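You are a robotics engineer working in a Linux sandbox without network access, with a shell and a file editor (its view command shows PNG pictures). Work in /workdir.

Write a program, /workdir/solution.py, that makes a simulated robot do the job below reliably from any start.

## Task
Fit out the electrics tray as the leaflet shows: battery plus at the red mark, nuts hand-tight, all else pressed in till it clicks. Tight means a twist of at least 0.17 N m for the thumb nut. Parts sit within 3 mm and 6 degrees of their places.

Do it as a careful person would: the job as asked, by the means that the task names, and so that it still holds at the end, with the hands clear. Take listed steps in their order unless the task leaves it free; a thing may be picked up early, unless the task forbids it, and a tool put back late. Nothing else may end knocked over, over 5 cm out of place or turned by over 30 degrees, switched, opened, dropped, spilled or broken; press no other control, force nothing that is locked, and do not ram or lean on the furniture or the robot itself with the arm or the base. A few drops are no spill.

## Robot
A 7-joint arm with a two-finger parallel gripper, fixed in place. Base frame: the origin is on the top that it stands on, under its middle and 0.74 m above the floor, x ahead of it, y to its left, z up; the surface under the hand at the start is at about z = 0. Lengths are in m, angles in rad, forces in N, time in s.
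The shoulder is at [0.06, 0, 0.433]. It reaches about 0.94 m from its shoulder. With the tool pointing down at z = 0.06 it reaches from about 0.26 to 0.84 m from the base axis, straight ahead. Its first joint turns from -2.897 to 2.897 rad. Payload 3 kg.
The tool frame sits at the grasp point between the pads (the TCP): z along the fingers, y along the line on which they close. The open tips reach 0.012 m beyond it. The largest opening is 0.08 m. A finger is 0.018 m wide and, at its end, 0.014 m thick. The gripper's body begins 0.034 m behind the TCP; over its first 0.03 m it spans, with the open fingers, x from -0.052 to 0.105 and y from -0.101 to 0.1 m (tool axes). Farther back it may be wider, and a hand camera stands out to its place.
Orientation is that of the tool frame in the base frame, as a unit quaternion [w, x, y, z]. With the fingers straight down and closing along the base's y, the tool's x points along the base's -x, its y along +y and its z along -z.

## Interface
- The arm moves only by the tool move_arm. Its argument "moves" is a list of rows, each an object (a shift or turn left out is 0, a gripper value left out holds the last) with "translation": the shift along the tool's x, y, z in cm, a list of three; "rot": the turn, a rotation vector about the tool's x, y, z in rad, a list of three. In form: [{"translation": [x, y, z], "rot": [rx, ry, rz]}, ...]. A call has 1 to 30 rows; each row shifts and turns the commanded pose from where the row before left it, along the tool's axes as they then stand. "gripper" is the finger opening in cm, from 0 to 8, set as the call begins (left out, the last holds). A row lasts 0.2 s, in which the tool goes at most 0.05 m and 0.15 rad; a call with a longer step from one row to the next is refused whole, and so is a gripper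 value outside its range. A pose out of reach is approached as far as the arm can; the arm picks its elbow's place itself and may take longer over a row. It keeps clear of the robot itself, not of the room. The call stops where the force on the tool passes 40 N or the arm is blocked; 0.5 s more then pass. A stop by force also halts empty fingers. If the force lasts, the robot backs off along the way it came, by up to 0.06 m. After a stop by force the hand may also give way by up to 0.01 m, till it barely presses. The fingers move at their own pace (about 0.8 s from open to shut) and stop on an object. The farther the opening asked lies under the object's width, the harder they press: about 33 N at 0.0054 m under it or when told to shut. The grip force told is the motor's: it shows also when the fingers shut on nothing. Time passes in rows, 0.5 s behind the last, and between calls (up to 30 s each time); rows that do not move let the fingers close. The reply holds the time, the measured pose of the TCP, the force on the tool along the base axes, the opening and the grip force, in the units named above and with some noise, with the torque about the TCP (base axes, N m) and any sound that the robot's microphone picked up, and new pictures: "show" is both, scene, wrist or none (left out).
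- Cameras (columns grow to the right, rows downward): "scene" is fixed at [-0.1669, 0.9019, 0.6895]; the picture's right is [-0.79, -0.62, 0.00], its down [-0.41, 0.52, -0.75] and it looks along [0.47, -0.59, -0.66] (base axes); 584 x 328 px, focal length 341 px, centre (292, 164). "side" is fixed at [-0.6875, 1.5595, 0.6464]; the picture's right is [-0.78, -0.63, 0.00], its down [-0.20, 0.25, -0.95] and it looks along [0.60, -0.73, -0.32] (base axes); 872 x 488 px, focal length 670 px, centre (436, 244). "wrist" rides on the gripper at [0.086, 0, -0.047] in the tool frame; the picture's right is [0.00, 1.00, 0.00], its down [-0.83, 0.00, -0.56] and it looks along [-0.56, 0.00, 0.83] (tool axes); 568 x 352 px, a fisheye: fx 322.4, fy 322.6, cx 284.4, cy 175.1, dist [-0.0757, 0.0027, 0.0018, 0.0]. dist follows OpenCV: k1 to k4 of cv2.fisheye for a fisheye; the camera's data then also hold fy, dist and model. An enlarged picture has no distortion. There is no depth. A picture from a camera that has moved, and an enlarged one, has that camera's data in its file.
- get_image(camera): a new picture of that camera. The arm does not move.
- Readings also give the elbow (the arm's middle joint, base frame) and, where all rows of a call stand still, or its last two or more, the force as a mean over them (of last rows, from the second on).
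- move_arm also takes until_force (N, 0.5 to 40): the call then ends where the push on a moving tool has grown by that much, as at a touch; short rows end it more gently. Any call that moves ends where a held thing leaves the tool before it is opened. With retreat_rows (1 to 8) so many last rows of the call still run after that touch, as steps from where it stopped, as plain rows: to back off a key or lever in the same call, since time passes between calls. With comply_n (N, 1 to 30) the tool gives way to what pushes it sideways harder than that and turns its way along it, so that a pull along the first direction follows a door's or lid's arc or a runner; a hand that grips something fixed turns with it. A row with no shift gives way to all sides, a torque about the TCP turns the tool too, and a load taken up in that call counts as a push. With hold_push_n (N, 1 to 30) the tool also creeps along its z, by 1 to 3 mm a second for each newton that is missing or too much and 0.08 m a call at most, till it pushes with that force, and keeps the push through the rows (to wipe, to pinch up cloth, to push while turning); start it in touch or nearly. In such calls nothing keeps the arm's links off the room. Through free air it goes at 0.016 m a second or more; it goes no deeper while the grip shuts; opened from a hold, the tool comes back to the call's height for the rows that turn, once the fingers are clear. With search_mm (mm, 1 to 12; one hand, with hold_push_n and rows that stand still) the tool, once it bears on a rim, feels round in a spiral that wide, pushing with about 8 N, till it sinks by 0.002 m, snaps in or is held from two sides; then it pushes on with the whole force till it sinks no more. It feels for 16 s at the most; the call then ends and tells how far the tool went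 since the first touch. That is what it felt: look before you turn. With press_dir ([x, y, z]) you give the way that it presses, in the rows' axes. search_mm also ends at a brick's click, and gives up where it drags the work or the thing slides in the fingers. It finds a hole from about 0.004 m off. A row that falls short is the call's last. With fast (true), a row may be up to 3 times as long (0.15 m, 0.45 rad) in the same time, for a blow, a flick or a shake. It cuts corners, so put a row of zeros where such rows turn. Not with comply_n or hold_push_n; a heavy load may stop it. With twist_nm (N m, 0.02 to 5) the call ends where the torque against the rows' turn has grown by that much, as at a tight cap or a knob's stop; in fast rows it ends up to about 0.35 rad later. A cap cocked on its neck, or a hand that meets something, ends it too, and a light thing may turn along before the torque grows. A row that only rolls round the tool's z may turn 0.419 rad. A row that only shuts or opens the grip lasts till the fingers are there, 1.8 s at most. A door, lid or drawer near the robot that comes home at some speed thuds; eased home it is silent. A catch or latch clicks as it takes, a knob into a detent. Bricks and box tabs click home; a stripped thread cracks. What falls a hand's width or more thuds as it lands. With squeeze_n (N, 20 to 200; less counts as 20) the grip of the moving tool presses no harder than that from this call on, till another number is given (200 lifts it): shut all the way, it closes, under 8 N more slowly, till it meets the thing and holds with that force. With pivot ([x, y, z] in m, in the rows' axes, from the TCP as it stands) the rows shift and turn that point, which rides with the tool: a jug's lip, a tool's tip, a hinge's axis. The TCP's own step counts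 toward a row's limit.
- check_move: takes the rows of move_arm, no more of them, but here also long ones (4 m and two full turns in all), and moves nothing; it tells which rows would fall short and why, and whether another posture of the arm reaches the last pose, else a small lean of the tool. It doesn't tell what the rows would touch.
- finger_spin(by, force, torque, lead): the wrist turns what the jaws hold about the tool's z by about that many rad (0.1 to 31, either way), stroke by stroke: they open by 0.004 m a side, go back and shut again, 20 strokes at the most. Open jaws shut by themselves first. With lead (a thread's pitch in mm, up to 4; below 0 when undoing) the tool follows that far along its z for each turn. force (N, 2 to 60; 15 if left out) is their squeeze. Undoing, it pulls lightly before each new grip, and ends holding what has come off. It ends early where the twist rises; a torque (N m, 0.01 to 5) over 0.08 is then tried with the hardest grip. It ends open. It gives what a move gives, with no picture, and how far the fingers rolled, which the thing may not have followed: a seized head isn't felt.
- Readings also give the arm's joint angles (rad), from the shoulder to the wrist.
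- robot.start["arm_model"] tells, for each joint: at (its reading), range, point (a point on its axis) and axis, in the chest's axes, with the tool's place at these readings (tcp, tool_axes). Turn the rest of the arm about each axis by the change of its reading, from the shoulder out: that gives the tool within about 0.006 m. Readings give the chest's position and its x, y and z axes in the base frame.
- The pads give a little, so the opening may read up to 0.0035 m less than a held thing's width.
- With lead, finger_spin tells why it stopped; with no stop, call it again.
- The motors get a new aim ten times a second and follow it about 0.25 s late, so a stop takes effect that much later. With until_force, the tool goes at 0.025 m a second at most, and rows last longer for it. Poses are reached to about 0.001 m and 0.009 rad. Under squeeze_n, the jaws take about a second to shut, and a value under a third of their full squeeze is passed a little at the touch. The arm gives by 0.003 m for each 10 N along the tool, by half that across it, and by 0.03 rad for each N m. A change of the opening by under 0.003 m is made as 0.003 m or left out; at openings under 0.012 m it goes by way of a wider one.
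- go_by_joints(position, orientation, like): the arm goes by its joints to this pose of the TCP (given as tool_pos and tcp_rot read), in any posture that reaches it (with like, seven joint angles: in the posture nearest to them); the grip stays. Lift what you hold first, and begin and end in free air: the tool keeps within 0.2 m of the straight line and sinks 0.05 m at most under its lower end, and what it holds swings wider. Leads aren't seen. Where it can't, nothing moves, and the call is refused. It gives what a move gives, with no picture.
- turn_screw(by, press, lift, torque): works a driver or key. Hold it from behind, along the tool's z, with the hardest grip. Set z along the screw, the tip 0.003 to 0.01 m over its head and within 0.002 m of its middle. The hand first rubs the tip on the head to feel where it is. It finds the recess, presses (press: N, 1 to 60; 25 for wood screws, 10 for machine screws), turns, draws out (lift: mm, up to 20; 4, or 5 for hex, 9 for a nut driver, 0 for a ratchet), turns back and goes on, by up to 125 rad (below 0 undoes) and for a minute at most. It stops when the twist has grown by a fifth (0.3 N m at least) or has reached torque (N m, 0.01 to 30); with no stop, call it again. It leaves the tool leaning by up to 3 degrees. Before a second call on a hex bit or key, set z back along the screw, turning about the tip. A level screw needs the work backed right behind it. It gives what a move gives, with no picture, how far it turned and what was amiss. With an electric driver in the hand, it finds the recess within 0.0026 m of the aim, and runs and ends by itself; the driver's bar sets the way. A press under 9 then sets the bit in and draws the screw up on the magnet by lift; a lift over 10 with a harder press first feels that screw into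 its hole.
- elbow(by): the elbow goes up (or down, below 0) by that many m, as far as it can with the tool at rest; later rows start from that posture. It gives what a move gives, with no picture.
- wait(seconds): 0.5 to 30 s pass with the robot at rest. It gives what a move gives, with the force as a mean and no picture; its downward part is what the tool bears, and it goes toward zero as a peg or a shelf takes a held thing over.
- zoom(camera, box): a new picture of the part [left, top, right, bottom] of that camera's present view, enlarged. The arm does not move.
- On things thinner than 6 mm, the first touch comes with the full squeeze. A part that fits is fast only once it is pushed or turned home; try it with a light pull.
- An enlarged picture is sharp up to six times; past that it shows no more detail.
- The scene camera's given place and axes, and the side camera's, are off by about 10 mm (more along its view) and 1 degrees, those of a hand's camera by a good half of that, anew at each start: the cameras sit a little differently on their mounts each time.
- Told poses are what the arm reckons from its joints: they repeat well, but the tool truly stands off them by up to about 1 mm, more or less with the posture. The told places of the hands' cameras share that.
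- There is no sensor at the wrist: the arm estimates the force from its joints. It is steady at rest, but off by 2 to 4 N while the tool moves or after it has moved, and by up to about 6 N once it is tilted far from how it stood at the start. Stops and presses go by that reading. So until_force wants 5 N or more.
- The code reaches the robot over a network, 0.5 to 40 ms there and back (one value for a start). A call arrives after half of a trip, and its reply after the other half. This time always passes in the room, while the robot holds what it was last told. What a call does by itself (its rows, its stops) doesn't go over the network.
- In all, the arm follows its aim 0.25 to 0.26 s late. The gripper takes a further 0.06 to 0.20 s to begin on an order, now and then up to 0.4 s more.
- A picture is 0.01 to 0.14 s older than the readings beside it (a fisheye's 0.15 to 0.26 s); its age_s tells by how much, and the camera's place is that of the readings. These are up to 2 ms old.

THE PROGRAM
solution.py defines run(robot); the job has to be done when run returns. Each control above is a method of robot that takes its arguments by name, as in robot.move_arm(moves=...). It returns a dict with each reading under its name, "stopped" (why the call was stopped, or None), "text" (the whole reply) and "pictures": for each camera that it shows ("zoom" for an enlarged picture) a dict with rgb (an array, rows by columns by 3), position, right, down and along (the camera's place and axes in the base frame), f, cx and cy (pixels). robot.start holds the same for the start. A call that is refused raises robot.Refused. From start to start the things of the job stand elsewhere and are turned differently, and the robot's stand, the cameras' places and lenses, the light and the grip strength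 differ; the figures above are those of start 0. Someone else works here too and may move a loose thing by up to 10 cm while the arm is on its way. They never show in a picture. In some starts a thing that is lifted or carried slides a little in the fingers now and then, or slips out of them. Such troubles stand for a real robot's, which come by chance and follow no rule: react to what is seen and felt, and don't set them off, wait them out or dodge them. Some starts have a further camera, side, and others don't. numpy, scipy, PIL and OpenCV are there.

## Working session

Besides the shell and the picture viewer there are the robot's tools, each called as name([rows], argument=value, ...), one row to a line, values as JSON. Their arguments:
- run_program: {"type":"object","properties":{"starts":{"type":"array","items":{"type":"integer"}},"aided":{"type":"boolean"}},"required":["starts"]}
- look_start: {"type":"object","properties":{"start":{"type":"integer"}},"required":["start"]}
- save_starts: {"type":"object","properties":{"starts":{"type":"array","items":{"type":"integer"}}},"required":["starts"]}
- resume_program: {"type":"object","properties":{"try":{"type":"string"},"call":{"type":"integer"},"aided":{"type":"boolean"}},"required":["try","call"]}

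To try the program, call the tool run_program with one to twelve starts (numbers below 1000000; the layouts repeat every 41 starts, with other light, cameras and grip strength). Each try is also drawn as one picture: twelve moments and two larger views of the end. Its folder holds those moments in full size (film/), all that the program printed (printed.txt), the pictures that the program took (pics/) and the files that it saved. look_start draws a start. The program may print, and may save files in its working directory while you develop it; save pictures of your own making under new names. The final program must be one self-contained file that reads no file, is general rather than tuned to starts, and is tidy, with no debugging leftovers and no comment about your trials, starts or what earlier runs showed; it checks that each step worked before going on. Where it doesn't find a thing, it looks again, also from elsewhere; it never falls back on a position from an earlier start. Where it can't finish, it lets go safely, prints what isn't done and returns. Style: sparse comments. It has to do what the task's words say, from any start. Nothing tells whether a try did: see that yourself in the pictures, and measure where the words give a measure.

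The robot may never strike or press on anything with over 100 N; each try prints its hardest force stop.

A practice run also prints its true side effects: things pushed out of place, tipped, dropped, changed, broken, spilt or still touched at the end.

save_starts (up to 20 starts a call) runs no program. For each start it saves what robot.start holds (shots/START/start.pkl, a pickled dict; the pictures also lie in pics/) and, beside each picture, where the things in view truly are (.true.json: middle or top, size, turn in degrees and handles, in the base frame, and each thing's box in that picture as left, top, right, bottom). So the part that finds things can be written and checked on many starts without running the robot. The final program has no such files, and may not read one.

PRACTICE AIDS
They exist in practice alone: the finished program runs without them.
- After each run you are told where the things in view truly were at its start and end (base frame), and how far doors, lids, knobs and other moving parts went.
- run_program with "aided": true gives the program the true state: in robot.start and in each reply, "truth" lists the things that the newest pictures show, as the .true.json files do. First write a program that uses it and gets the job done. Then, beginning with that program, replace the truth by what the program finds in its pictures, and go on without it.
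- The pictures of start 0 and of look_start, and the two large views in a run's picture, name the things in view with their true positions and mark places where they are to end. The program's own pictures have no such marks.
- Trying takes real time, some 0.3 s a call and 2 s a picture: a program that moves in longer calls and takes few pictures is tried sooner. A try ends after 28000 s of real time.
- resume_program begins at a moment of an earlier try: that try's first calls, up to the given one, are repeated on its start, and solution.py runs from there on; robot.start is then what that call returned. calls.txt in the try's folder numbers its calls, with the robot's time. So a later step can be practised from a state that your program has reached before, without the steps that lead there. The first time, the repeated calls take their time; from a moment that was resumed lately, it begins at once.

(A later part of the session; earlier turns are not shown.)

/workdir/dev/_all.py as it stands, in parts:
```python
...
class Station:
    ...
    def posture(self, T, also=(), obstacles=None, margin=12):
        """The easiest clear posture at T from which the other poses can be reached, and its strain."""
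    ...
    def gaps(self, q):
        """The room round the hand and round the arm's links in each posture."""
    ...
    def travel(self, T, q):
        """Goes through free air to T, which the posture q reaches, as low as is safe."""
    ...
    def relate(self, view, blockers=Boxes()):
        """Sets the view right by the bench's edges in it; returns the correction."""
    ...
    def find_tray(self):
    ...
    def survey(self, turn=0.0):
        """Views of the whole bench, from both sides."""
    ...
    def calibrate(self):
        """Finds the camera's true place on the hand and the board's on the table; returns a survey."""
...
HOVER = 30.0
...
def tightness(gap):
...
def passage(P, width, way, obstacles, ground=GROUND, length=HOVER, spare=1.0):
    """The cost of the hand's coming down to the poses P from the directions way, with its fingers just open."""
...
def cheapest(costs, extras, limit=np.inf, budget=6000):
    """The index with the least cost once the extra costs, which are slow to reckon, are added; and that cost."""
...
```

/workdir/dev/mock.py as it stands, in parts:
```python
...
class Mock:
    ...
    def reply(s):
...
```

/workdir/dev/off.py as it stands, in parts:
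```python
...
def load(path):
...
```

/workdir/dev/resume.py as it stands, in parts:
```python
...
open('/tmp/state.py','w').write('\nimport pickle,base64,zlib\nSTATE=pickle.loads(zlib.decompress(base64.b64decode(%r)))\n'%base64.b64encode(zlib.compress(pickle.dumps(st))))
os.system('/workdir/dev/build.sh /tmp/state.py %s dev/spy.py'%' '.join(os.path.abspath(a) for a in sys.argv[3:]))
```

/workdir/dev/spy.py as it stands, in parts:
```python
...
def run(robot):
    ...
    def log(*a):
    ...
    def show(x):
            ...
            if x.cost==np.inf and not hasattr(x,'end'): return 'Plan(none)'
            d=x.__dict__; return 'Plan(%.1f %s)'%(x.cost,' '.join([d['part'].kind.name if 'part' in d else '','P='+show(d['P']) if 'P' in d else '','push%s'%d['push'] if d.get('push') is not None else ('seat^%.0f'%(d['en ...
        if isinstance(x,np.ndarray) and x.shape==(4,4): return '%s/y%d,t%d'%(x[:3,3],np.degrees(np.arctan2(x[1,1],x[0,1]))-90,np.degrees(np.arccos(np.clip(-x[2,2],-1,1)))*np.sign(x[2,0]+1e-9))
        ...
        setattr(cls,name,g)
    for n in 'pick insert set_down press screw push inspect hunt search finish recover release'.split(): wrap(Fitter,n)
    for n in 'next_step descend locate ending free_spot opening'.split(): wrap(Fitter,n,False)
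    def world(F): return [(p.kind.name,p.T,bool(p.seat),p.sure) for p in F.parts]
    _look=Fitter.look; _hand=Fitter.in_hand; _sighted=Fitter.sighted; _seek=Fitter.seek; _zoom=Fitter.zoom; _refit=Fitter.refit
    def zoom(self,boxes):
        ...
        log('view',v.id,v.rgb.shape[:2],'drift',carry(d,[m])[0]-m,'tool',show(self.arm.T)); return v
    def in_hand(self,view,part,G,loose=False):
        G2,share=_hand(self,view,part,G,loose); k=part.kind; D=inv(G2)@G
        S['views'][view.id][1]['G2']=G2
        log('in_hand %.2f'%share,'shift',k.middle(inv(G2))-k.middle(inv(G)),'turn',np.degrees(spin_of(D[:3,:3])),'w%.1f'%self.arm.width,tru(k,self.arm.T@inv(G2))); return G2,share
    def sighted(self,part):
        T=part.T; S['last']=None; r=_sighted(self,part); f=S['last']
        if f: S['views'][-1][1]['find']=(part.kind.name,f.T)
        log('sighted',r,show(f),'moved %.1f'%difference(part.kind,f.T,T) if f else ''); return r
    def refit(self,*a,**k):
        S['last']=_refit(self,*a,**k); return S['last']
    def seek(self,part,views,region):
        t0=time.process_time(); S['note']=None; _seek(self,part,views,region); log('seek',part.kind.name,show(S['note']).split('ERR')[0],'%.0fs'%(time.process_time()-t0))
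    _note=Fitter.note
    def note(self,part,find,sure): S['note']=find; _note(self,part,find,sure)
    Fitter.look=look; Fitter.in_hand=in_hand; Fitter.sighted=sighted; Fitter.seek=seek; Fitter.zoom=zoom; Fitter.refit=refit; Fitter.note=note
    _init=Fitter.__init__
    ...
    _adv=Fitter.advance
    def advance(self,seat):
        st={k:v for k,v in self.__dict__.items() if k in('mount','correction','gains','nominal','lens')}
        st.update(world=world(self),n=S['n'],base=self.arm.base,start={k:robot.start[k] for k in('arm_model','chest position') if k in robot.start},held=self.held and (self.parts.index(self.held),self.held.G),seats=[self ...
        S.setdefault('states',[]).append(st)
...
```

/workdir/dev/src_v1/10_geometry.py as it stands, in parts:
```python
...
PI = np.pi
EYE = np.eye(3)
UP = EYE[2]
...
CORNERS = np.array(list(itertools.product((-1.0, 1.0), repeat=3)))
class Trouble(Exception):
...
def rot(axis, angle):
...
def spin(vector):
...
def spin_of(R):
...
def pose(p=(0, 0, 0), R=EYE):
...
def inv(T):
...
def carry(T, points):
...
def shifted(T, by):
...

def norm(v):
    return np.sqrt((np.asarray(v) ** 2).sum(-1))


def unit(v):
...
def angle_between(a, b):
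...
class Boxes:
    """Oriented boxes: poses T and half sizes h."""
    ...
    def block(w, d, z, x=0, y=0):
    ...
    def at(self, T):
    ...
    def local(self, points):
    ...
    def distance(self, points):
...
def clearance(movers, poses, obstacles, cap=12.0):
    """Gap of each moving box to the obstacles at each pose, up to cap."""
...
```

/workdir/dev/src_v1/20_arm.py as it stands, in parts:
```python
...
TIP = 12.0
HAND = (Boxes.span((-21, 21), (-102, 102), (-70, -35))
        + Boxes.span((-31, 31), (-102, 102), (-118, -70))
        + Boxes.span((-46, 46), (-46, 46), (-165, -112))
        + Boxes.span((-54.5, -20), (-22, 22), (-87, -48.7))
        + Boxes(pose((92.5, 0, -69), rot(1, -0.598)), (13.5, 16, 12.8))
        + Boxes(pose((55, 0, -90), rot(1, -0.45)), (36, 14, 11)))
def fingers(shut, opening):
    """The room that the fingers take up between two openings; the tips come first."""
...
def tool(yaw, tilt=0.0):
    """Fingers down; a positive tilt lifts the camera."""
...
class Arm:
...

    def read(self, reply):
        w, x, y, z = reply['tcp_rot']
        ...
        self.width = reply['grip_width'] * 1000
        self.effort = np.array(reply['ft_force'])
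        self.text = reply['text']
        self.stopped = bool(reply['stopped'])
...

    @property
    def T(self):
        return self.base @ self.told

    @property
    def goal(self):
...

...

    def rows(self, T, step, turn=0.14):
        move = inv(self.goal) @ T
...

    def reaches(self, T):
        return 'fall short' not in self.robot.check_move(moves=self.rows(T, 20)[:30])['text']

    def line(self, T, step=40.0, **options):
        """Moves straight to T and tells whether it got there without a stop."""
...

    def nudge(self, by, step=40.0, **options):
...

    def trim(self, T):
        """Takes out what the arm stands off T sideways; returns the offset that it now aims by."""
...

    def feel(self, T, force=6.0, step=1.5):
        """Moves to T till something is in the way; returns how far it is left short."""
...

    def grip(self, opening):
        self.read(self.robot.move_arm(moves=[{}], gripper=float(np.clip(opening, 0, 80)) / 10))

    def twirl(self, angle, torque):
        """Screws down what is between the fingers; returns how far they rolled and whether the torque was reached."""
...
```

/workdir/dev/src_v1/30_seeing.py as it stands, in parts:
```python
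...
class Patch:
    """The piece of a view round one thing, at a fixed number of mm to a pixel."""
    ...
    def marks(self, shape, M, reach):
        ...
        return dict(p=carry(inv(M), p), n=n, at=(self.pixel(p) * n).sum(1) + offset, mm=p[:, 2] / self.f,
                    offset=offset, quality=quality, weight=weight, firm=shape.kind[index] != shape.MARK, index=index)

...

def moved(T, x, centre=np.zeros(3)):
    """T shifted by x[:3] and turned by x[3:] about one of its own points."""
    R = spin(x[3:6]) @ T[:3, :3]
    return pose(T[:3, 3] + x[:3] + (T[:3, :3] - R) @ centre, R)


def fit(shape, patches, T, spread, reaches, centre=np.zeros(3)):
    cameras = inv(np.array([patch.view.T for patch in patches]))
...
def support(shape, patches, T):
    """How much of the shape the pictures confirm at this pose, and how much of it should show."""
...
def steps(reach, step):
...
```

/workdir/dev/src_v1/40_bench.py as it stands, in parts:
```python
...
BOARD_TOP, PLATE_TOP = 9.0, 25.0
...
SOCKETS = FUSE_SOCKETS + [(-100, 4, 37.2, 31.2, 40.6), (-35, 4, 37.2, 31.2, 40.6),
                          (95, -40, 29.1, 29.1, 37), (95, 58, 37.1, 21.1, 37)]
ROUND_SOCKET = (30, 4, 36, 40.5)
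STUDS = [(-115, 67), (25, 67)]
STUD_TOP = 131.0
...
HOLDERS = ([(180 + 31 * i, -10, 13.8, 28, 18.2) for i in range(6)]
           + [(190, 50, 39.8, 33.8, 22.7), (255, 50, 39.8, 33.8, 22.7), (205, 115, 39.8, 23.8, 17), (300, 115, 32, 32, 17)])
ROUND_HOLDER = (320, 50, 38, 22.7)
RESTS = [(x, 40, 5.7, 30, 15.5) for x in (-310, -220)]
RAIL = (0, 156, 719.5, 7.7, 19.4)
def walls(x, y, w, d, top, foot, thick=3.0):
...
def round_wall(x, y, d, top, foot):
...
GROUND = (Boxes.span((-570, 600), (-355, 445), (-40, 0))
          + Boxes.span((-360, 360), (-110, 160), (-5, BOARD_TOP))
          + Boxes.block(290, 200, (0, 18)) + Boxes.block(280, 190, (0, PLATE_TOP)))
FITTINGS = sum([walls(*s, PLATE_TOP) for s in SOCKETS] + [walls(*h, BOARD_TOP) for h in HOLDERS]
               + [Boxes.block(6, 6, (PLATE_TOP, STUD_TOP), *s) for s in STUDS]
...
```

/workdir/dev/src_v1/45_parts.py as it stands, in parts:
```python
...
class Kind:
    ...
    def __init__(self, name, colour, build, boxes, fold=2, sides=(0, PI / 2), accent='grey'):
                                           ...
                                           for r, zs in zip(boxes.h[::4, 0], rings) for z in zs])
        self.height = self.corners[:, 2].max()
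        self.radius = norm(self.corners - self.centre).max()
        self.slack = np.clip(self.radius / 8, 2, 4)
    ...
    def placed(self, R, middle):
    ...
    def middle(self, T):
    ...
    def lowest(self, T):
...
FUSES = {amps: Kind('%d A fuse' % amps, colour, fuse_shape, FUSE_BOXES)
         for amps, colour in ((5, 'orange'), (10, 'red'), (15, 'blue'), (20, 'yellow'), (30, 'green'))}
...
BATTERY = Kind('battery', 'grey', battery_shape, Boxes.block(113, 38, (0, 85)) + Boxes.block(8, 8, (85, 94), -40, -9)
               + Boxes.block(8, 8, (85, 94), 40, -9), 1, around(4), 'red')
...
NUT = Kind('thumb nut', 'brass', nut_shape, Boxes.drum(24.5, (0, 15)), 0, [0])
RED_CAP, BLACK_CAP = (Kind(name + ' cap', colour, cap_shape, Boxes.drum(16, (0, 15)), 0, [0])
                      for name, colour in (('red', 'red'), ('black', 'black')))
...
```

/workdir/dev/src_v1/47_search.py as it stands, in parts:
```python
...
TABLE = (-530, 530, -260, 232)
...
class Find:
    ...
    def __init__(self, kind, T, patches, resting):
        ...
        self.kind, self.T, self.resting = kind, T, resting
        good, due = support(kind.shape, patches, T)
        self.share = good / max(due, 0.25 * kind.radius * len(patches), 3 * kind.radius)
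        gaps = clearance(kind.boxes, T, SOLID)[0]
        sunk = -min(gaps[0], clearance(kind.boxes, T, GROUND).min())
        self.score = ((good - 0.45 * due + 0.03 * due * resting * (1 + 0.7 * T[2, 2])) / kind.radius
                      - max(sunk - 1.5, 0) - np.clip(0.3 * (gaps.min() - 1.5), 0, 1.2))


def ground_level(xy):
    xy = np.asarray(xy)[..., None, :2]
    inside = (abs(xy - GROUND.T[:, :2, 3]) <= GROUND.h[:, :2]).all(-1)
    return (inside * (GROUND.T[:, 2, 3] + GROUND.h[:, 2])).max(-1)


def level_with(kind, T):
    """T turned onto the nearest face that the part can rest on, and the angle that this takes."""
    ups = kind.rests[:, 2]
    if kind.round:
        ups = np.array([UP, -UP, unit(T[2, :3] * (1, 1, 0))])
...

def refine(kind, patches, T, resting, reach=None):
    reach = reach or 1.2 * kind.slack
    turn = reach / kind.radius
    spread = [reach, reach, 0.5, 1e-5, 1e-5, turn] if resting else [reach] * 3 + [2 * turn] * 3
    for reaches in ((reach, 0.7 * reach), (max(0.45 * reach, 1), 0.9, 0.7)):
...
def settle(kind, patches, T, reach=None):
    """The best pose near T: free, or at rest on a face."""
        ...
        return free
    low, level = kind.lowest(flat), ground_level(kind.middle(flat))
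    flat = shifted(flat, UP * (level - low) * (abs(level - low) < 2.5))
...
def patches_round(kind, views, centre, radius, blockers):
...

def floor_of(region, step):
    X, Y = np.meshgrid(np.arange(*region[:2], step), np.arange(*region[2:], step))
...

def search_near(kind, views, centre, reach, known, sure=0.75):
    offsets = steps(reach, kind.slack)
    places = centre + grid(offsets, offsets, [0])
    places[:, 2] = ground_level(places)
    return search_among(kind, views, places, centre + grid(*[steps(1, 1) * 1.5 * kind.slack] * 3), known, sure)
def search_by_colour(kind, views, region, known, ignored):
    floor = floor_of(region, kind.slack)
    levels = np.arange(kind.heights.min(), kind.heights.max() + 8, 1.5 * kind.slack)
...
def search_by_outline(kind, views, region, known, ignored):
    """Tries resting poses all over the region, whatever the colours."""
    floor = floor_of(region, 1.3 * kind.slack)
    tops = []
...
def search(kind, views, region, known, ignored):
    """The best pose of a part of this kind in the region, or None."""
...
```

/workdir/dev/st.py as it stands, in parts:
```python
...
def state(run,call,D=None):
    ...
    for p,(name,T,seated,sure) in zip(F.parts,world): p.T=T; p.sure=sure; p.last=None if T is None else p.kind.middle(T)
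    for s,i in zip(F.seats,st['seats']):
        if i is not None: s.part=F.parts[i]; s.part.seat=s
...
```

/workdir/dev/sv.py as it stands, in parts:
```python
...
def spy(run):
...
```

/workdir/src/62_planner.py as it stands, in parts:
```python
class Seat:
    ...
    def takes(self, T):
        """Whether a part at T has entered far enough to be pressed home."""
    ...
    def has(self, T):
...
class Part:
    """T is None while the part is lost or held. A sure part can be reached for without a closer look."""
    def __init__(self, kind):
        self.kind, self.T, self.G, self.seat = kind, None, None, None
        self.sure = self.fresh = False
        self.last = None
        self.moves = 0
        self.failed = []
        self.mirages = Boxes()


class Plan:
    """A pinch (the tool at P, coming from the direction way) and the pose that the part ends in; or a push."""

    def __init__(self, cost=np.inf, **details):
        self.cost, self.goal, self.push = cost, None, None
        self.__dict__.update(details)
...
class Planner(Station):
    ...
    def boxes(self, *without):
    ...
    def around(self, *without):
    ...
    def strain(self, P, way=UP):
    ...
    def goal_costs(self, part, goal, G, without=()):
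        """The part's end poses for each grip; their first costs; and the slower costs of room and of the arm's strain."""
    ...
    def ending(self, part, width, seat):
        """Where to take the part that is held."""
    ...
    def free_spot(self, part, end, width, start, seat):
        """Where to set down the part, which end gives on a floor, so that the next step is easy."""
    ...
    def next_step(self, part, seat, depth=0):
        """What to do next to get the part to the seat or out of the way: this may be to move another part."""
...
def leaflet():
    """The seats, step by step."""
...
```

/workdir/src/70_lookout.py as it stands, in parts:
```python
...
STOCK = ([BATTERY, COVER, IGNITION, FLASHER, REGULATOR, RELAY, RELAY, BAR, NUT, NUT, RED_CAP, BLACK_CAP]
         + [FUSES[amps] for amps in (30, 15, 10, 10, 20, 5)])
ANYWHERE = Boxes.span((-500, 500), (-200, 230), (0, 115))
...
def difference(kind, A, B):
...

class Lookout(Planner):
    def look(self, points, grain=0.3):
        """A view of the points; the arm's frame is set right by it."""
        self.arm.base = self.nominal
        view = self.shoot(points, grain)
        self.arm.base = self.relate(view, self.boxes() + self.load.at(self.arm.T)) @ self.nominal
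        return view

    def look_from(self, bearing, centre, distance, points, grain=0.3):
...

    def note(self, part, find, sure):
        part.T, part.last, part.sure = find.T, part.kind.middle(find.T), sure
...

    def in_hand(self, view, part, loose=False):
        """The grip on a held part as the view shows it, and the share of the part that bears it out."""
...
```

```bash
cd /workdir; python3 - <<'E'
def sub(f,a,b,cnt=1):
    s=open(f).read(); assert s.count(a)>=1,(f,a); open(f,'w').write(s.replace(a,b,cnt))
def between(f,a,b,new):
    s=open(f).read(); i=s.index(a); j=s.index(b,i) if b else len(s); open(f,'w').write(s[:i]+new+s[j:])

f='src/20_arm.py'
between(f,'    def trim','    def feel','')
sub(f,'''    def grip(self''','''    def approach(self, T, way, gap):
        """Comes to gap short of T in stages that take out the arm's own error; returns the pose to aim for."""
        bias = np.zeros(6)
        for far in gap + np.array([6, 3.5, 1.5, 0]):
            if self.feel(moved(shifted(T, way * far), bias), 7, 4) > 1.5:
                return None
            miss = T[:3, 3] - self.T[:3, 3]
            miss = np.r_[miss - way * (miss @ way), spin_of(T[:3, :3] @ self.T[:3, :3].T)]
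            if norm(miss[:3]) < 0.35 and norm(miss[3:]) < 0.006:
                break
            bias += 0.8 * miss
        return moved(T, bias)

    def grip(self''')
sub(f,'''    def read(self, reply):''','''    @property
    def clicked(self):
        return any('snap' in sound or 'click' in sound for sound in self.sounds)

    def read(self, reply):''')
between(f,'    @property\n    def force','    def rows','')
between(f,'    def reaches','    def line','')
sub(f,"        self.effort = np.array(reply['ft_force'])\n","")

f='src/30_seeing.py'
sub(f,", index=index)",")")
between(f,'def moved(','def fit(','')
f='src/10_geometry.py'
sub(f,'def norm(v):','''def moved(T, x, centre=np.zeros(3)):
    """T shifted by x[:3] and turned by x[3:] about one of its own points."""
    R = spin(x[3:6]) @ T[:3, :3]
    return pose(T[:3, 3] + x[:3] + (T[:3, :3] - R) @ centre, R)


def norm(v):''')

f='src/40_bench.py'
between(f,'FITTINGS = ','ROOM = ','''NESTS = sum([walls(*s, PLATE_TOP) for s in SOCKETS] + [walls(*h, BOARD_TOP) for h in HOLDERS]
            + [Boxes.block(6, 30, (PLATE_TOP, 33), -58 + s, -48) for s in (-61, 61)]
            + [Boxes.block(w, d, (0, top), x, y) for x, y, w, d, top in RESTS + [RAIL]],
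            walls(-45, 58, 122, 47, 49, PLATE_TOP)
            + round_wall(*ROUND_SOCKET, PLATE_TOP) + round_wall(*ROUND_HOLDER, BOARD_TOP))
FITTINGS = sum([Boxes.block(6, 6, (PLATE_TOP, STUD_TOP), *s) for s in STUDS], NESTS)
''')

f='src/47_search.py'
between(f,'        good, due = support(kind.shape, patches, T)','def level_with','''        good, due = support(kind.shape, patches, T)
        self.share = good / max(due, 0.25 * kind.radius * len(patches), 3 * kind.radius)
        self.hidden = due < 4 * kind.radius
        sunk = -min(clearance(kind.boxes, T, NESTS)[0, 0], clearance(kind.boxes, T, GROUND).min())
        afloat = clearance(kind.boxes, T, GROUND + patches[0].blockers).min()
        self.score = ((good - 0.45 * due + 0.03 * due * resting * (1 + 0.7 * T[2, 2])) / kind.radius
                      - max(sunk - 1.5, 0) - np.clip(0.3 * (afloat - 1.5), 0, 1.2))


def ground_level(points, things=Boxes()):
    """The height of the floor, or of a broad and level thing on it, under each point."""
    broad = (things.T[:, 2, 2] > 0.99) & (things.h.min(1) > 11) & (things.h[:, 0] > 50) & (things.T[:, 2, 3] < 80)
    floors = GROUND + Boxes(things.T[broad], things.h[broad])
    inside = (abs(floors.local(points)) <= floors.h)[..., :2].all(-1)
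    return (inside * (floors.T[:, 2, 3] + floors.h[:, 2])).max(-1)


''')
sub(f,"def refine(kind, patches, T, resting, reach=None):","def refine(kind, patches, T, resting, reach=None, rise=0.5):")
sub(f,"[reach, reach, 0.5, 1e-5","[reach, reach, rise, 1e-5")
sub(f,"ground_level(kind.middle(flat))","ground_level(kind.middle(flat), patches[0].blockers)")
between(f,'def floor_of','def search_near','''def floor_of(region, step, things=Boxes()):
    X, Y = np.meshgrid(np.arange(*region[:2], step), np.arange(*region[2:], step))
    return np.dstack([X, Y, ground_level(np.dstack([X, Y, 0 * X]), things)])


''')
sub(f,"places[:, 2] = ground_level(places)","places[:, 2] = ground_level(places, known)")
sub(f,"floor = floor_of(region, kind.slack)","floor = floor_of(region, kind.slack, known)")
sub(f,"floor = floor_of(region, 1.3 * kind.slack)","floor = floor_of(region, 1.3 * kind.slack, known)")

f='src/62_planner.py'
sub(f,"        self.sure = self.fresh = False\n","        self.sure = False\n")

f='src/70_lookout.py'
between(f,'class Lookout','    def look(','''class Lookout(Planner):
    def __init__(self, robot):
        super().__init__(robot)
        self.parts = [Part(kind) for kind in STOCK]
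        self.inspected = None
        self.surveys = 0

''')
between(f,'    def note(','    def in_hand','''    def note(self, part, T, sure):
        part.T, part.last, part.sure = T, part.kind.middle(T), sure

    def seek(self, part, views, region):
        """Searches the views for a part; a pose is offered only once till a close look has confirmed it."""
        find = search(part.kind, views, region, self.boxes() + part.mirages, LEAFLET + self.stand)
        if find and find.share > 0.42:
            self.note(part, find.T, find.share > 0.72 and find.resting)
            part.mirages += part.kind.boxes.at(find.T)

    def take_stock(self, views):
        for view in views:
            self.relate(view, self.boxes())
        for part in self.parts:
            if part.T is None:
                self.seek(part, views, TABLE)

    def survey_anew(self):
        self.loose, self.arm.base = ANYWHERE, self.nominal
        self.surveys += 1
        try:
            self.take_stock(self.survey(0.7 * (-1) ** self.surveys))
        finally:
            self.loose = Boxes()

    def hunt(self, part):
        """Looks for a lost part round its last place, then everywhere."""
        if part.last is not None:
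            x, y, _ = centre = part.last * (1, 1, 0) + 20 * UP
            part.last, views = None, []
            self.loose = Boxes.block(260, 260, (0, 30 + 2 * part.kind.radius), x, y)
            for bearing in self.bearings():
                if len(views) < 2:
                    views += self.look_from(bearing, centre, 300, centre + CORNERS * (140, 140, 0), 0.45)
            self.loose = Boxes()
            self.seek(part, views, (x - 135, x + 135, y - 135, min(y + 135, 260)))
        if part.T is None:
            self.survey_anew()
        if part.T is None:
            part.mirages = Boxes()
            raise Trouble('the %s was not found' % part.kind.name)

    def patches(self, part, views):
        kind = part.kind
        return patches_round(kind, views, kind.middle(part.T), kind.radius + 6, FITTINGS + self.boxes(part))

    def locate(self, part, views):
        """The part near the place where it is thought to be."""
        kind, known, patches = part.kind, self.boxes(part), self.patches(part, views)
        if not patches:
            return None
        x, y, _ = centre = kind.middle(part.T)
        far = 14 + kind.radius
        best = settle(kind, patches, part.T)
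        for enough, attempt in ((0.85, lambda: search_near(kind, views, centre, 14, known)),
                                (0.72, lambda: search_by_colour(kind, views, (x - far, x + far, y - far, y + far), known, LEAFLET))):
            if best.share < enough:
                best = max(best, attempt() or best, key=lambda find: find.score)
        return best

    def inspect(self, part):
        """Looks closely at a part from several sides; one that is not there counts as lost."""
        kind, centre, views, find = part.kind, part.kind.middle(part.T), [], None
        points = centre + CORNERS * (kind.radius + 22) * (1, 1, 0.5)
        for bearing in self.bearings():
            views += self.look_from(bearing, centre, 130 + 1.7 * kind.radius, points, 0.3 + kind.radius / 600)
            if len(views) > 1:
                find = self.locate(part, views)
                if len(views) > 2 or not find or not 0.4 < find.share < 0.7:
                    break
        if not find or find.share < 0.5:
            part.T, part.sure = None, False
            return
        self.note(part, find.T, True)
        self.inspected, part.mirages = part, Boxes()
        for other in self.parts:
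            if other is not part and other.T is not None and not other.seat:
                patches = other.kind.boxes.at(other.T).distance(centre).min() < kind.radius + 25 and self.patches(other, views)
                find = patches and settle(other.kind, patches, other.T)
                if find and find.share > 0.65:
                    self.note(other, find.T, other.sure)

    def sighted(self, part, views=None):
        """Tells whether the part lies as thought, by a look from where the hand is; small shifts are taken over."""
        kind = part.kind
        points = kind.middle(part.T) + CORNERS * (kind.radius + 20) * (1, 1, 0.4)
        patches = self.patches(part, views or [self.look(points, 0.3 + kind.radius / 400)])
        find = patches and refine(kind, patches, part.T, True, rise=0.05)
        if find and not find.hidden and find.share > 0.55 and difference(kind, find.T, part.T) < 4 + kind.radius / 20:
            self.note(part, find.T, True)
        else:
            part.sure = part is self.inspected and (not find or find.hidden or find.share > 0.38)
        return part.sure

''')
E
cat > src/80_fitter.py <<'E'


# ---------------------------------------------------------------- handling the parts

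TIGHT = 0.27
DITHER = np.array([(0, 0, 0), (0, 0, 0), (1.3, 0, 0), (-1.3, 0, 0), (0, 1.3, 0), (0, -1.3, 0)])


def flush(kind, G):
    """The grip once the closing fingers have turned the part onto its faces."""
    held = inv(G)
    R = held[:3, :3]
    faces = np.r_[R.T, -R.T]
    if kind.round:
        across = unit(EYE[1] - R[:, 2] * R[1, 2])
        faces = np.array([R[:, 2], -R[:, 2], across])
    face = faces[faces[:, 1].argmax()]
    held = moved(held, np.r_[0, 0, 0, unit(np.cross(face, EYE[1])) * angle_between(face, EYE[1])], kind.centre)
    reach = carry(held, kind.corners)[:, 1]
    return inv(shifted(held, -EYE[1] * (reach.max() + reach.min()) / 2))


def breadth(part):
    return np.ptp(carry(inv(part.G), part.kind.corners)[:, 1])


def upright(T, foot):
    return pose(foot, rot(2, np.arctan2(T[1, 0], T[0, 0])))


class Handler(Lookout):
    """Picks parts up, sets them down and pushes them."""

    def __init__(self, robot):
        super().__init__(robot)
        self.held = None

    def opening(self, P, width, way, obstacles):
        """How far to open the fingers round a part: as wide as the room beside it bears."""
        least = passage(P[None], width, way, obstacles)[0]
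        for spare in (6, 4.5, 3.2, 2.2, 1.5):
            if passage(P[None], width, way, obstacles, spare=spare)[0] <= max(least + 0.1, tightness(spare)):
                break
        return min(width + 2 * spare, 80)

    def hover(self, P, way=UP, height=HOVER, extra=0.0):
        """Goes to where the tool can come straight down on P from, or up to extra higher."""
        A = shifted(P, way * height)
        for more in (extra, extra / 2, 0) if extra else [0]:
            L = shifted(A, UP * more)
            q = self.posture(P, [A, L], self.fixed)[0]
            if q is not None and (not more or min(self.gaps(q[None])) > 8):
                if norm(L[:3, 3] - self.arm.T[:3, 3]) > 25 or abs(q - self.arm.q).max() > 0.3:
                    self.travel(L, q)
                elif not self.arm.line(L, 10):
                    raise Trouble('the arm was stopped on its way')
                return
        raise Trouble('a place is out of reach')

    def descend(self, P, way=UP, gap=4.0, past=0.0):
        """Comes down on P, the last part slowly; returns how far it is left short."""
        self.inspected = None
        aim = self.arm.approach(P, way, gap)
        if aim is not None:
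            self.arm.feel(shifted(aim, -way * past), 5.5, 1.3)
        return (self.arm.T[:3, 3] - P[:3, 3]) @ way

    def withdraw(self, way=UP, far=HOVER):
        self.arm.line(shifted(self.arm.T, way * far), 8)

    def retarget(self, plan):
        """The pinch on the part as it is seen from over it, or None if it has to be planned anew."""
        part, kind = plan.part, plan.part.kind
        before = part.T
        if not self.sighted(part):
            return None
        if kind.round:
            turn = spin(np.cross(before[:3, 2], part.T[:3, 2]))
            part.T = kind.placed(turn @ before[:3, :3], kind.middle(part.T))
        P = part.T @ plan.G
        planned, now = passage(np.array([plan.P, P]), plan.width, plan.way, self.around(part))
        if now > planned + 2.5:
            part.failed += [plan.P] * int(difference(kind, part.T, before) < 0.5)
            return None
        return P

    def pick(self, plan):
        part, kind, arm = plan.part, plan.part.kind, self.arm
        arm.grip(self.opening(plan.P, plan.width, plan.way, self.around(part)))
        self.hover(plan.P, plan.way, extra=0.7 * kind.radius)
        P = self.retarget(plan)
        if P is None:
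            return False
        part.failed.append(P)
        part.sure = False
        arm.line(shifted(P, plan.way * HOVER), 10)
        depth = carry(part.T, kind.corners)[:, 2].max() - fingers(arm.width, arm.width).at(P).corners()[:, 2].min()
        short = self.descend(P, plan.way, np.clip(depth + 1, 4, 14))
        if short > 2.5:
            self.withdraw(plan.way, HOVER - min(short, 20))
            raise Trouble('the fingers met something beside the ' + kind.name)
        if arm.stopped:
            arm.nudge(UP * 0.4)
        opening, part.G = arm.width, flush(kind, inv(part.T) @ arm.T)
        arm.grip(0)
        if not -4.2 < arm.width - breadth(part) < 2 + 4 * (not plan.flush) or arm.width < 0.9:
            arm.grip(opening)
            self.withdraw(plan.way)
            raise Trouble('the fingers missed the ' + kind.name)
        self.held, self.load, part.T, part.mirages = part, kind.boxes.at(inv(part.G)), None, Boxes()
        arm.feel(shifted(arm.goal, plan.way * 12), 9 + 5 * (kind is BATTERY), 2.5)
        self.withdraw(plan.way, HOVER - 8)
        self.check_hold()
        part.failed = []
        return True

    def check_hold(self):
        part = self.held
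        if self.arm.width < max(breadth(part) - 6, 0.9) or 'left the tool' in self.arm.text:
            part.last = part.kind.middle(self.arm.T @ inv(part.G))
            self.held, self.load = None, Boxes()
            raise Trouble('the %s slipped from the fingers' % part.kind.name)

    def look_at_load(self, points=(), loose=False):
        part, kind = self.held, self.held.kind
        self.check_hold()
        corners = carry(self.arm.T @ inv(part.G), kind.centre + (kind.corners - kind.centre) * 1.3)
        view = self.look(np.r_[corners, np.reshape(points, (-1, 3))], 0.28 + kind.radius / 600)
        part.G = self.in_hand(view, part, loose)[0]
        self.load = kind.boxes.at(inv(part.G))
        return view

    def release(self, T, sure=True):
        part, arm = self.held, self.arm
        arm.grip(self.opening(arm.T, breadth(part), UP, self.around(part)))
        self.held, self.load = None, Boxes()
        self.note(part, T, sure)
        self.withdraw(far=HOVER + 0.5 * part.kind.radius)

    def set_down(self, end, seat):
        part, arm = self.held, self.arm
        T = self.free_spot(part, end, breadth(part), arm.T[:3, 3], seat)
        self.hover(T @ part.G, height=20)
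        self.look_at_load(T[:3, 3] + CORNERS * (20, 20, 0))
        P = T @ part.G
        level = clearance(fingers(arm.width, arm.width + 12) + HAND, P, GROUND).min() > -0.8
        if not level:
            P = pose(P[:3, 3], arm.T[:3, :3])
            P = shifted(P, UP * (part.kind.lowest(T) - part.kind.lowest(P @ inv(part.G))))
        arm.line(shifted(P, UP * 20), 10)
        arm.feel(shifted(P, UP * 4), 7, 4)
        arm.feel(shifted(P, -UP * 2.5), 5.5, 1.3)
        self.check_hold()
        short = arm.T[2, 3] - P[2, 3]
        arm.line(shifted(arm.T, UP * 0.3))
        part.moves += 1
        self.release(pose((arm.T @ inv(part.G))[:3, 3] * (1, 1, 0) + UP * T[2, 3], T[:3, :3]), level and short < 2.5)

    def push(self, plan):
        part, arm = plan.part, self.arm
        arm.grip(0)
        self.hover(plan.P, plan.way)
        part.failed.append(plan.P)
        part.sure = False
        if self.descend(plan.P, plan.way, 10) > 2.5:
            self.withdraw(plan.way, 20)
            raise Trouble('the fingers met something beside the ' + part.kind.name)
        if arm.stopped:
            arm.nudge(UP * 0.6)
        start, along = arm.T[:3, 3], unit(plan.push)
        arm.feel(shifted(arm.goal, plan.push), 10, 3)
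        self.note(part, shifted(part.T, along * max(norm(arm.T[:3, 3] - start) - 2.5, 0)), False)
        arm.nudge(-along * 3)
        self.withdraw(plan.way if passage(arm.T[None], 0, UP, self.around(part), spare=0)[0] > 3 else UP)


class Fitter(Handler):
    """Fills the seats."""

    def __init__(self, robot):
        super().__init__(robot)
        self.steps = leaflet()

    def align_seat(self, seat, view):
        """A cap's seat goes with the battery."""
        battery = self.parts[0]
        patch = Patch(view, seat.T[:3, 3], 90, 'grey', 0.3, self.boxes(battery) + self.load.at(self.arm.T), 'red')
        T = fit(BATTERY.shape, [patch], battery.T, [0.8, 0.8, 0.3, 1e-5, 1e-5, 0.01], (2, 1.5, 1, 0.7))
        seat.T[:2, 3] = carry(T, [(-40 if seat.kind is RED_CAP else 40, -9, 0)])[0, :2]

    def line_up(self, end, goal):
        """Looks at the held part over its goal; returns the tool's end pose, or None if the grip does not allow it."""
        part = self.held
        room, height = self.goal_costs(part, goal, part.G[None])[2], goal.entry + 12 - end[2, 3]
        planned = room((end @ part.G)[None], breadth(part))[0]
        self.hover(end @ part.G, height=height)
        mouth = goal.T[:3, 3] * (1, 1, 0) + UP * goal.entry
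        view = self.look_at_load(mouth + CORNERS * (part.kind.radius + 20) * (1, 1, 0))
        if part.kind in (RED_CAP, BLACK_CAP):
            self.align_seat(goal, view)
            end[:2, 3] = goal.T[:2, 3]
        for lift in (0, 0.7, 1.4) if isinstance(goal, Slot) else [0]:
            P = shifted(end @ part.G, UP * lift)
            if room(P[None], breadth(part))[0] < min(planned + 2.5, 16):
                self.arm.line(shifted(P, UP * (height - lift)), 10)
                return P
        return None

    def stand(self, end, slot):
        """Stands the held fuse in a slot; tells whether that worked."""
        part, P = self.held, self.line_up(end, slot)
        if P is None:
            return False
        self.descend(P, gap=max(slot.entry + 0.5 - end[2, 3], 1))
        self.check_hold()
        if (self.arm.T @ inv(part.G))[2, 3] > slot.entry - 1.5:
            self.withdraw(far=10)
            return False
        part.moves += 1
        self.release(upright(end, slot.T[:3, 3]), False)
        return True

    def drive(self, P, seat):
        """Pushes the held part into its seat; returns how far it is left short."""
        arm, depth = self.arm, seat.entry - seat.T[2, 3]
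        aim = arm.approach(P, UP, depth + 1)
        if aim is not None:
            if not seat.clicks:
                arm.feel(shifted(aim, -UP * 3), 7 + 4 * (seat.kind is BATTERY), 2)
            elif arm.feel(shifted(aim, UP * min(6, depth)), 9, 2) < 3:
                arm.line(shifted(aim, -UP * 8), 1.2, until_force=16)
                if not arm.clicked and arm.T[2, 3] < P[2, 3] + 6 and seat.kind not in FUSES.values():
                    arm.line(shifted(aim, -UP * 12), 1.2, until_force=31)
        return arm.T[2, 3] - P[2, 3]

    def insert(self, end, seat):
        """Puts the held part into its seat; tells whether that worked."""
        part, arm = self.held, self.arm
        arm.sounds.clear()
        for attempt, offset in enumerate(DITHER):
            P = self.line_up(end, seat)
            if P is None:
                return False
            short = self.drive(shifted(P, offset), seat)
            if short > 2 and not arm.clicked and attempt % 2 and part.kind not in FUSES.values():
                arm.line(arm.T, hold_push_n=10, search_mm=3, press_dir=(-arm.T[2, :3]).tolist())
                short = arm.T[2, 3] - P[2, 3]
            self.check_hold()
            if arm.clicked or short < (1 if seat.clicks else 2):
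                arm.line(shifted(arm.T, UP * 0.3))
                seat.clicked, seat.tries = arm.clicked, 0
                self.release(upright(end, (arm.T @ inv(part.G))[:3, 3] * (1, 1, 0) + UP * seat.T[2, 3]))
                self.sighted(part)
                return True
            self.withdraw(far=seat.entry + 12 - seat.T[2, 3] - short)
        return False

    def deliver(self, seat, plan=None):
        """Takes the held part towards the seat, or else sets it down."""
        part = self.held
        for attempt in range(4):
            plan = plan or self.ending(part, breadth(part), seat if attempt < 3 else None)
            if plan.cost == np.inf:
                end = level_with(part.kind, self.arm.T @ inv(part.G))[0]
                return self.set_down(shifted(end, -part.kind.middle(end) * (1, 1, 0) - UP * part.kind.lowest(end)), None)
            if not plan.goal:
                return self.set_down(plan.end, seat)
            if (self.insert if plan.goal is seat else self.stand)(plan.end.copy(), plan.goal):
                return
            plan = None

    def upright_over(self, point, width, part):
        """The easiest pose of the tool, fingers down, at a point."""
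        P = pose(point, tool(around(24)))
        costs = 0.15 * norm(P[:, :3, 0] - self.arm.T[:3, 0]) + passage(P, width, UP, self.around(part), spare=0)
        best, _ = cheapest(costs, [lambda i: self.strain(P[i])])
        if best is None:
            raise Trouble('there is no room over the ' + part.kind.name)
        return P[best]

    def press(self, part, seat):
        """Presses a part home with shut fingers; tells whether it went all the way."""
        arm, kind = self.arm, part.kind
        top = seat.T[:3, 3] + UP * (kind.top + TIP)
        raised = max(carry(part.T, kind.corners)[:, 2].max() + TIP - top[2], 0)
        P = self.upright_over(top, 0, part)
        arm.grip(0)
        self.hover(P, height=raised + 15)
        arm.sounds.clear()
        aim = arm.approach(P, UP, raised + 2)
        for force in (20, 32) if seat.clicks else [12]:
            if aim is not None and not arm.clicked:
                arm.line(shifted(aim, -UP * 13), 1.2, until_force=force)
        short = arm.T[2, 3] - top[2]
        seat.clicked |= arm.clicked
        self.withdraw(far=HOVER + 0.5 * kind.radius)
        self.inspected = None
        part.T = upright(part.T, seat.T[:3, 3] + UP * short * (short > 1.5 and not arm.clicked))
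        self.sighted(part)
        return abs(short) < 1.5

    def screw(self, seat, angle, torque):
        """Turns a nut down its stud; returns how far, and whether it came to the torque."""
        part, arm = seat.part, self.arm
        P = self.upright_over(seat.T[:3, 3] * (1, 1, 0) + UP * (part.T[2, 3] + 6.5 + TIP), 33, part)
        arm.grip(34)
        self.hover(P, height=18)
        self.look(seat.T[:3, 3] + CORNERS * (45, 45, 0))
        if self.descend(P, gap=9) > 2:
            self.withdraw(far=15)
            raise Trouble('the fingers met something beside a nut')
        height = arm.T[2, 3]
        rolled, tight = arm.twirl(angle, torque)
        part.T = shifted(part.T, UP * max(arm.T[2, 3] - height, 114 - part.T[2, 3]))
        self.withdraw()
        return rolled, tight

    def tighten(self, seats):
        """Runs both nuts down before either is made tight, so that the bar stays level."""
        for seat in seats:
            self.screw(seat, 31, 0.05)
        for seat in seats[::-1]:
            self.screw(seat, 15, 0.05)
        firm = 0
        for seat in seats * 4:
            rolled, tight = self.screw(seat, 15, TIGHT)
            firm = (firm + 1 if rolled < 1 else 1) * tight
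            if firm == 2:
                return
        raise Trouble('the nuts did not come tight')

    def finish(self, part, seat):
        """Sees to a part that has entered its seat."""
        seat.tries += 1
        home = seat.has(part.T) and (seat.clicked or not seat.clicks)
        if not home and part.kind is not NUT:
            home = self.press(part, seat) or seat.clicked
        if home and part.sure and seat.has(part.T):
            part.seat, seat.part = seat, part

    def advance(self, seat):
        """Takes one step towards filling the seat."""
        self.slots = {}
        if self.held:
            return self.deliver(seat if self.held.kind is seat.kind else None)
        for part in self.parts:
            if part.T is None and part.last is not None:
                return self.hunt(part)
        part = min((p for p in self.parts if p.kind is seat.kind and not p.seat), key=lambda p: p.remoteness(seat))
        if part.T is None:
            return self.hunt(part)
        if not part.sure:
            return self.inspect(part)
        if seat.takes(part.T) and seat.tries < 3:
            return self.finish(part, seat)
        seat.clicked = False
        plan = self.next_step(part, seat)
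        if plan.cost == np.inf:
            part.sure = False
            raise Trouble('there is no way to take hold of the ' + part.kind.name)
        if not plan.part.sure or (plan.push is not None and plan.part is not self.inspected):
            self.inspect(plan.part)
        elif plan.push is not None:
            self.push(plan)
        elif self.pick(plan):
            if not plan.flush:
                self.look_at_load(loose=True)
            self.deliver(seat if plan.part is part else None, plan if plan.flush else None)

    def fill(self, seat):
        setbacks = 0
        for _ in range(30):
            if seat.part or setbacks > 5:
                break
            try:
                self.advance(seat)
            except (Trouble, self.robot.Refused) as trouble:
                print('Setback:', trouble)
                setbacks += 1
                self.recover()

    def recover(self):
        if self.held:
            try:
                self.check_hold()
            except Trouble:
                pass
        if min(self.gaps(self.arm.q[None])) < 6:
            self.withdraw(far=20)

    def review(self, seats):
        """Looks over filled seats; one whose part is not in it counts as empty again."""
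        centre, views = np.mean([seat.T[:3, 3] for seat in seats], 0), []
        corners = np.concatenate([seat.kind.boxes.at(seat.T).corners() for seat in seats])
        for bearing in (-PI / 2, 0, PI):
            if len(views) < 2:
                views += self.look_from(bearing, centre, 130 + np.ptp(corners[:, 0]) * 0.7, corners, 0.4)
        self.inspected = None
        for seat in seats:
            part, T = seat.part, seat.part.T
            if not self.sighted(part, views):
                self.inspect(part)
            if part.T is None or not seat.has(part.T):
                part.seat, seat.part, seat.clicked, seat.tries = None, None, False, 0
            else:
                part.T = T

    def prepare(self):
        self.find_tray()
        self.loose = ANYWHERE
        self.take_stock(self.calibrate())
        self.loose = Boxes()
        if any(part.T is None for part in self.parts):
            self.survey_anew()

    def complete(self, seats, shown=()):
        for _ in range(3):
            for seat in [*shown, *seats]:
                self.fill(seat)
            if shown and all(seat.part for seat in shown):
                self.review(shown)
            if all(seat.part for seat in [*shown, *seats]):
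                return
        raise Trouble('a step could not be finished')

    def work(self):
        self.prepare()
        for seats in self.steps:
            self.complete(seats, seats * (seats is self.steps[0]))
            if seats[0].kind is NUT:
                self.tighten(seats)
        self.complete([], sum(self.steps[1:], []))
E
cat > src/90_run.py <<'E'


def run(robot):
    fitter = Fitter(robot)
    try:
        fitter.work()
    except (Trouble, robot.Refused) as trouble:
        print('Stopped:', trouble)
    missing = [seat.kind.name for seats in fitter.steps for seat in seats if not seat.part]
    print('Not fitted: ' + ', '.join(missing) if missing else 'The tray is fitted out.')
    fitter.withdraw(far=80)
E
python3 - <<'E'
def sub(f,a,b,cnt=1):
    s=open(f).read(); assert s.count(a)>=1,(f,a); open(f,'w').write(s.replace(a,b,cnt))
sub('src/62_planner.py','''        self.mirages = Boxes()

''','''        self.mirages = Boxes()

    def remoteness(self, seat):
        if self.T is None:
            return np.inf
        return norm(self.T[:3, 3] - seat.T[:3, 3]) + 150 * len(self.failed) - 900 * (self.moves > 0 or seat.takes(self.T))

''')
sub('src/45_parts.py',"        self.height = self.corners[:, 2].max()\n","        self.top = self.centre[2] + self.core[2]\n")
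f='dev/spy.py'
s=open(f).read()
s=s.replace("for n in 'pick insert set_down press screw push inspect hunt search finish recover release'.split()","for n in 'pick insert stand set_down press screw push inspect hunt finish recover release review'.split()")
s=s.replace("'next_step descend locate ending free_spot opening'","'next_step descend drive locate ending free_spot'")
s=s.replace("('seat^%.0f'%(d['end'][2,3]-d['seat'].T[2,3]) if d.get('seat') else 'floor')","('%s%d^%.0f'%(type(d['goal']).__name__,d['goal'].T[0,3],d['end'][2,3]-d['goal'].T[2,3]) if d.get('goal') else 'floor')")
s=s.replace("; _refit=Fitter.refit","")
s=s.replace("def in_hand(self,view,part,G,loose=False):\n        G2,share=_hand(self,view,part,G,loose)","def in_hand(self,view,part,loose=False):\n        G=part.G; G2,share=_hand(self,view,part,loose)")
s=s.replace("def sighted(self,part):\n        T=part.T; S['last']=None; r=_sighted(self,part); f=S['last']","def sighted(self,part,views=None):\n        T=part.T; S['last']=None; r=_sighted(self,part,views); f=S['last']")
s=s.replace("log('sighted',r,show(f),","log('sighted',part.kind.name if views else '',r,show(f),'HIDDEN' if f and f.hidden else '',")
s=s.replace("    def refit(self,*a,**k):\n        S['last']=_refit(self,*a,**k); return S['last']\n","    _refine=refine; _search=search\n    def refine2(*a,**k):\n        S['last']=_refine(*a,**k); return S['last']\n    def search2(*a,**k):\n        S['note']=_search(*a,**k); return S['note']\n    globals().update(refine=refine2,search=search2)\n")
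s=s.replace("    _note=Fitter.note\n    def note(self,part,find,sure): S['note']=find; _note(self,part,find,sure)\n","")
s=s.replace("; Fitter.refit=refit; Fitter.note=note","")
s=s.replace("for s in self.seats])","for s in sum(self.steps,[])],q=self.arm.q,moves=[p.moves for p in self.parts])")
s=s.replace("zip(F.seats,st['seats'])","zip(sum(F.steps,[]),st['seats'])")
s=s.replace("def advance(self,seat):\n        st=","def advance(self,seat):\n        if seat is not S.get('seat'): log('######',show(seat)); S['seat']=seat\n        st=")
open(f,'w').write(s)
s=open('dev/st.py').read().replace("zip(F.seats,","zip(sum(F.steps,[]),"); open('dev/st.py','w').write(s)
E
grep -n "\.height\b" src/*.py; cd dev; export OMP_NUM_THREADS=1 OPENBLAS_NUM_THREADS=1; python3 t31.py
```

```text
0.05 share 0.75 pos rms [1.31 1.04 0.72] tilt rms 2.9
0.15 share 0.75 pos rms [1.31 1.04 0.72] tilt rms 2.9
[[14.   0.8 -2.3 -0.4 -1.1 90.  92.7 90. ]
 [16.   0.8 -1.1 -0.3 -0.9  6.1  3.9  6. ]
 [21.   0.8 -0.7 -0.9 -0.4  0.3  0.8  2. ]
 [26.   0.8  0.4 -1.3  0.8  0.1 12.9 14. ]
 [32.   0.8 -0.6 -1.2 -0.3  0.1  1.5  3. ]
 [38.   0.8 -2.4 -1.2  0.7 89.8 88.8 90. ]
 [40.   0.7 -0.2 -1.2  0.2  5.7  7.2  6. ]
 [48.   0.7 -1.7 -3.1 -0.3 89.9 89.7 90. ]
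 [50.   0.7 -1.1 -0.8 -0.8  5.9  6.6  6. ]
 [56.   0.8 -2.3 -1.  -1.2  0.1 10.1  8. ]
 [61.   0.7 -0.3 -1.1 -0.3 90.2 92.8 92. ]
 [63.   0.7  0.9 -1.6  0.4  5.8  5.  10. ]
 [74.   0.8 -1.5 -1.1  0.   0.2 10.8  8. ]
 [78.   0.8 -1.4 -0.6 -0.4  0.2  1.5  8. ]
 [15.   0.8  0.2 -0.1 -0.2 90.  89.7 87. ]
 [17.   0.8 -0.1 -0.8 -0.9  6.1  3.9  6. ]
 [25.   0.8  0.4 -0.2  0.5  0.2  0.2  5. ]
 [33.   0.8  0.1 -0.2 -0.2 89.8 92.  91. ]
 [13.   0.7 -1.1 -0.5  0.8  0.2  0.8  2. ]
 [24.   0.8  0.5 -0.3  0.4 90.1 90.3 90. ]
 [26.   0.7 -0.9  0.2  0.4 90.  89.9 90. ]
 [28.   0.8 -0.9  0.3 -0.5 11.6 11.5 11. ]
 [40.   0.8  0.1 -0.2  0.7 90.  90.2 91. ]
 [42.   0.7 -0.7  0.3 -0.4  6.   5.8  6. ]
 [51.   0.8 -4.3 -0.   0.8  0.2  0.2  9. ]
 [64.   0.6 -0.3  0.8  1.1 89.9 90.1 90. ]
 [60.   0.7 -0.5  1.4 -0.5  0.1  0.1  0. ]
 [66.   0.8 -0.8  1.3 -1.1  0.1  0.3  6. ]
 [71.   0.7  1.1  0.7 -1.2  0.1  8.9  6. ]
 [74.   0.6 -0.   1.6 -1.3 90.  90.1 90. ]
 [75.   0.7 -0.8  1.  -0.8 90.  89.3 89. ]]
0.4 share 0.75 pos rms [1.3  1.04 0.72] tilt rms 2.9
1.2 share 0.75 pos rms [1.26 1.03 0.74] tilt rms 2.9
```

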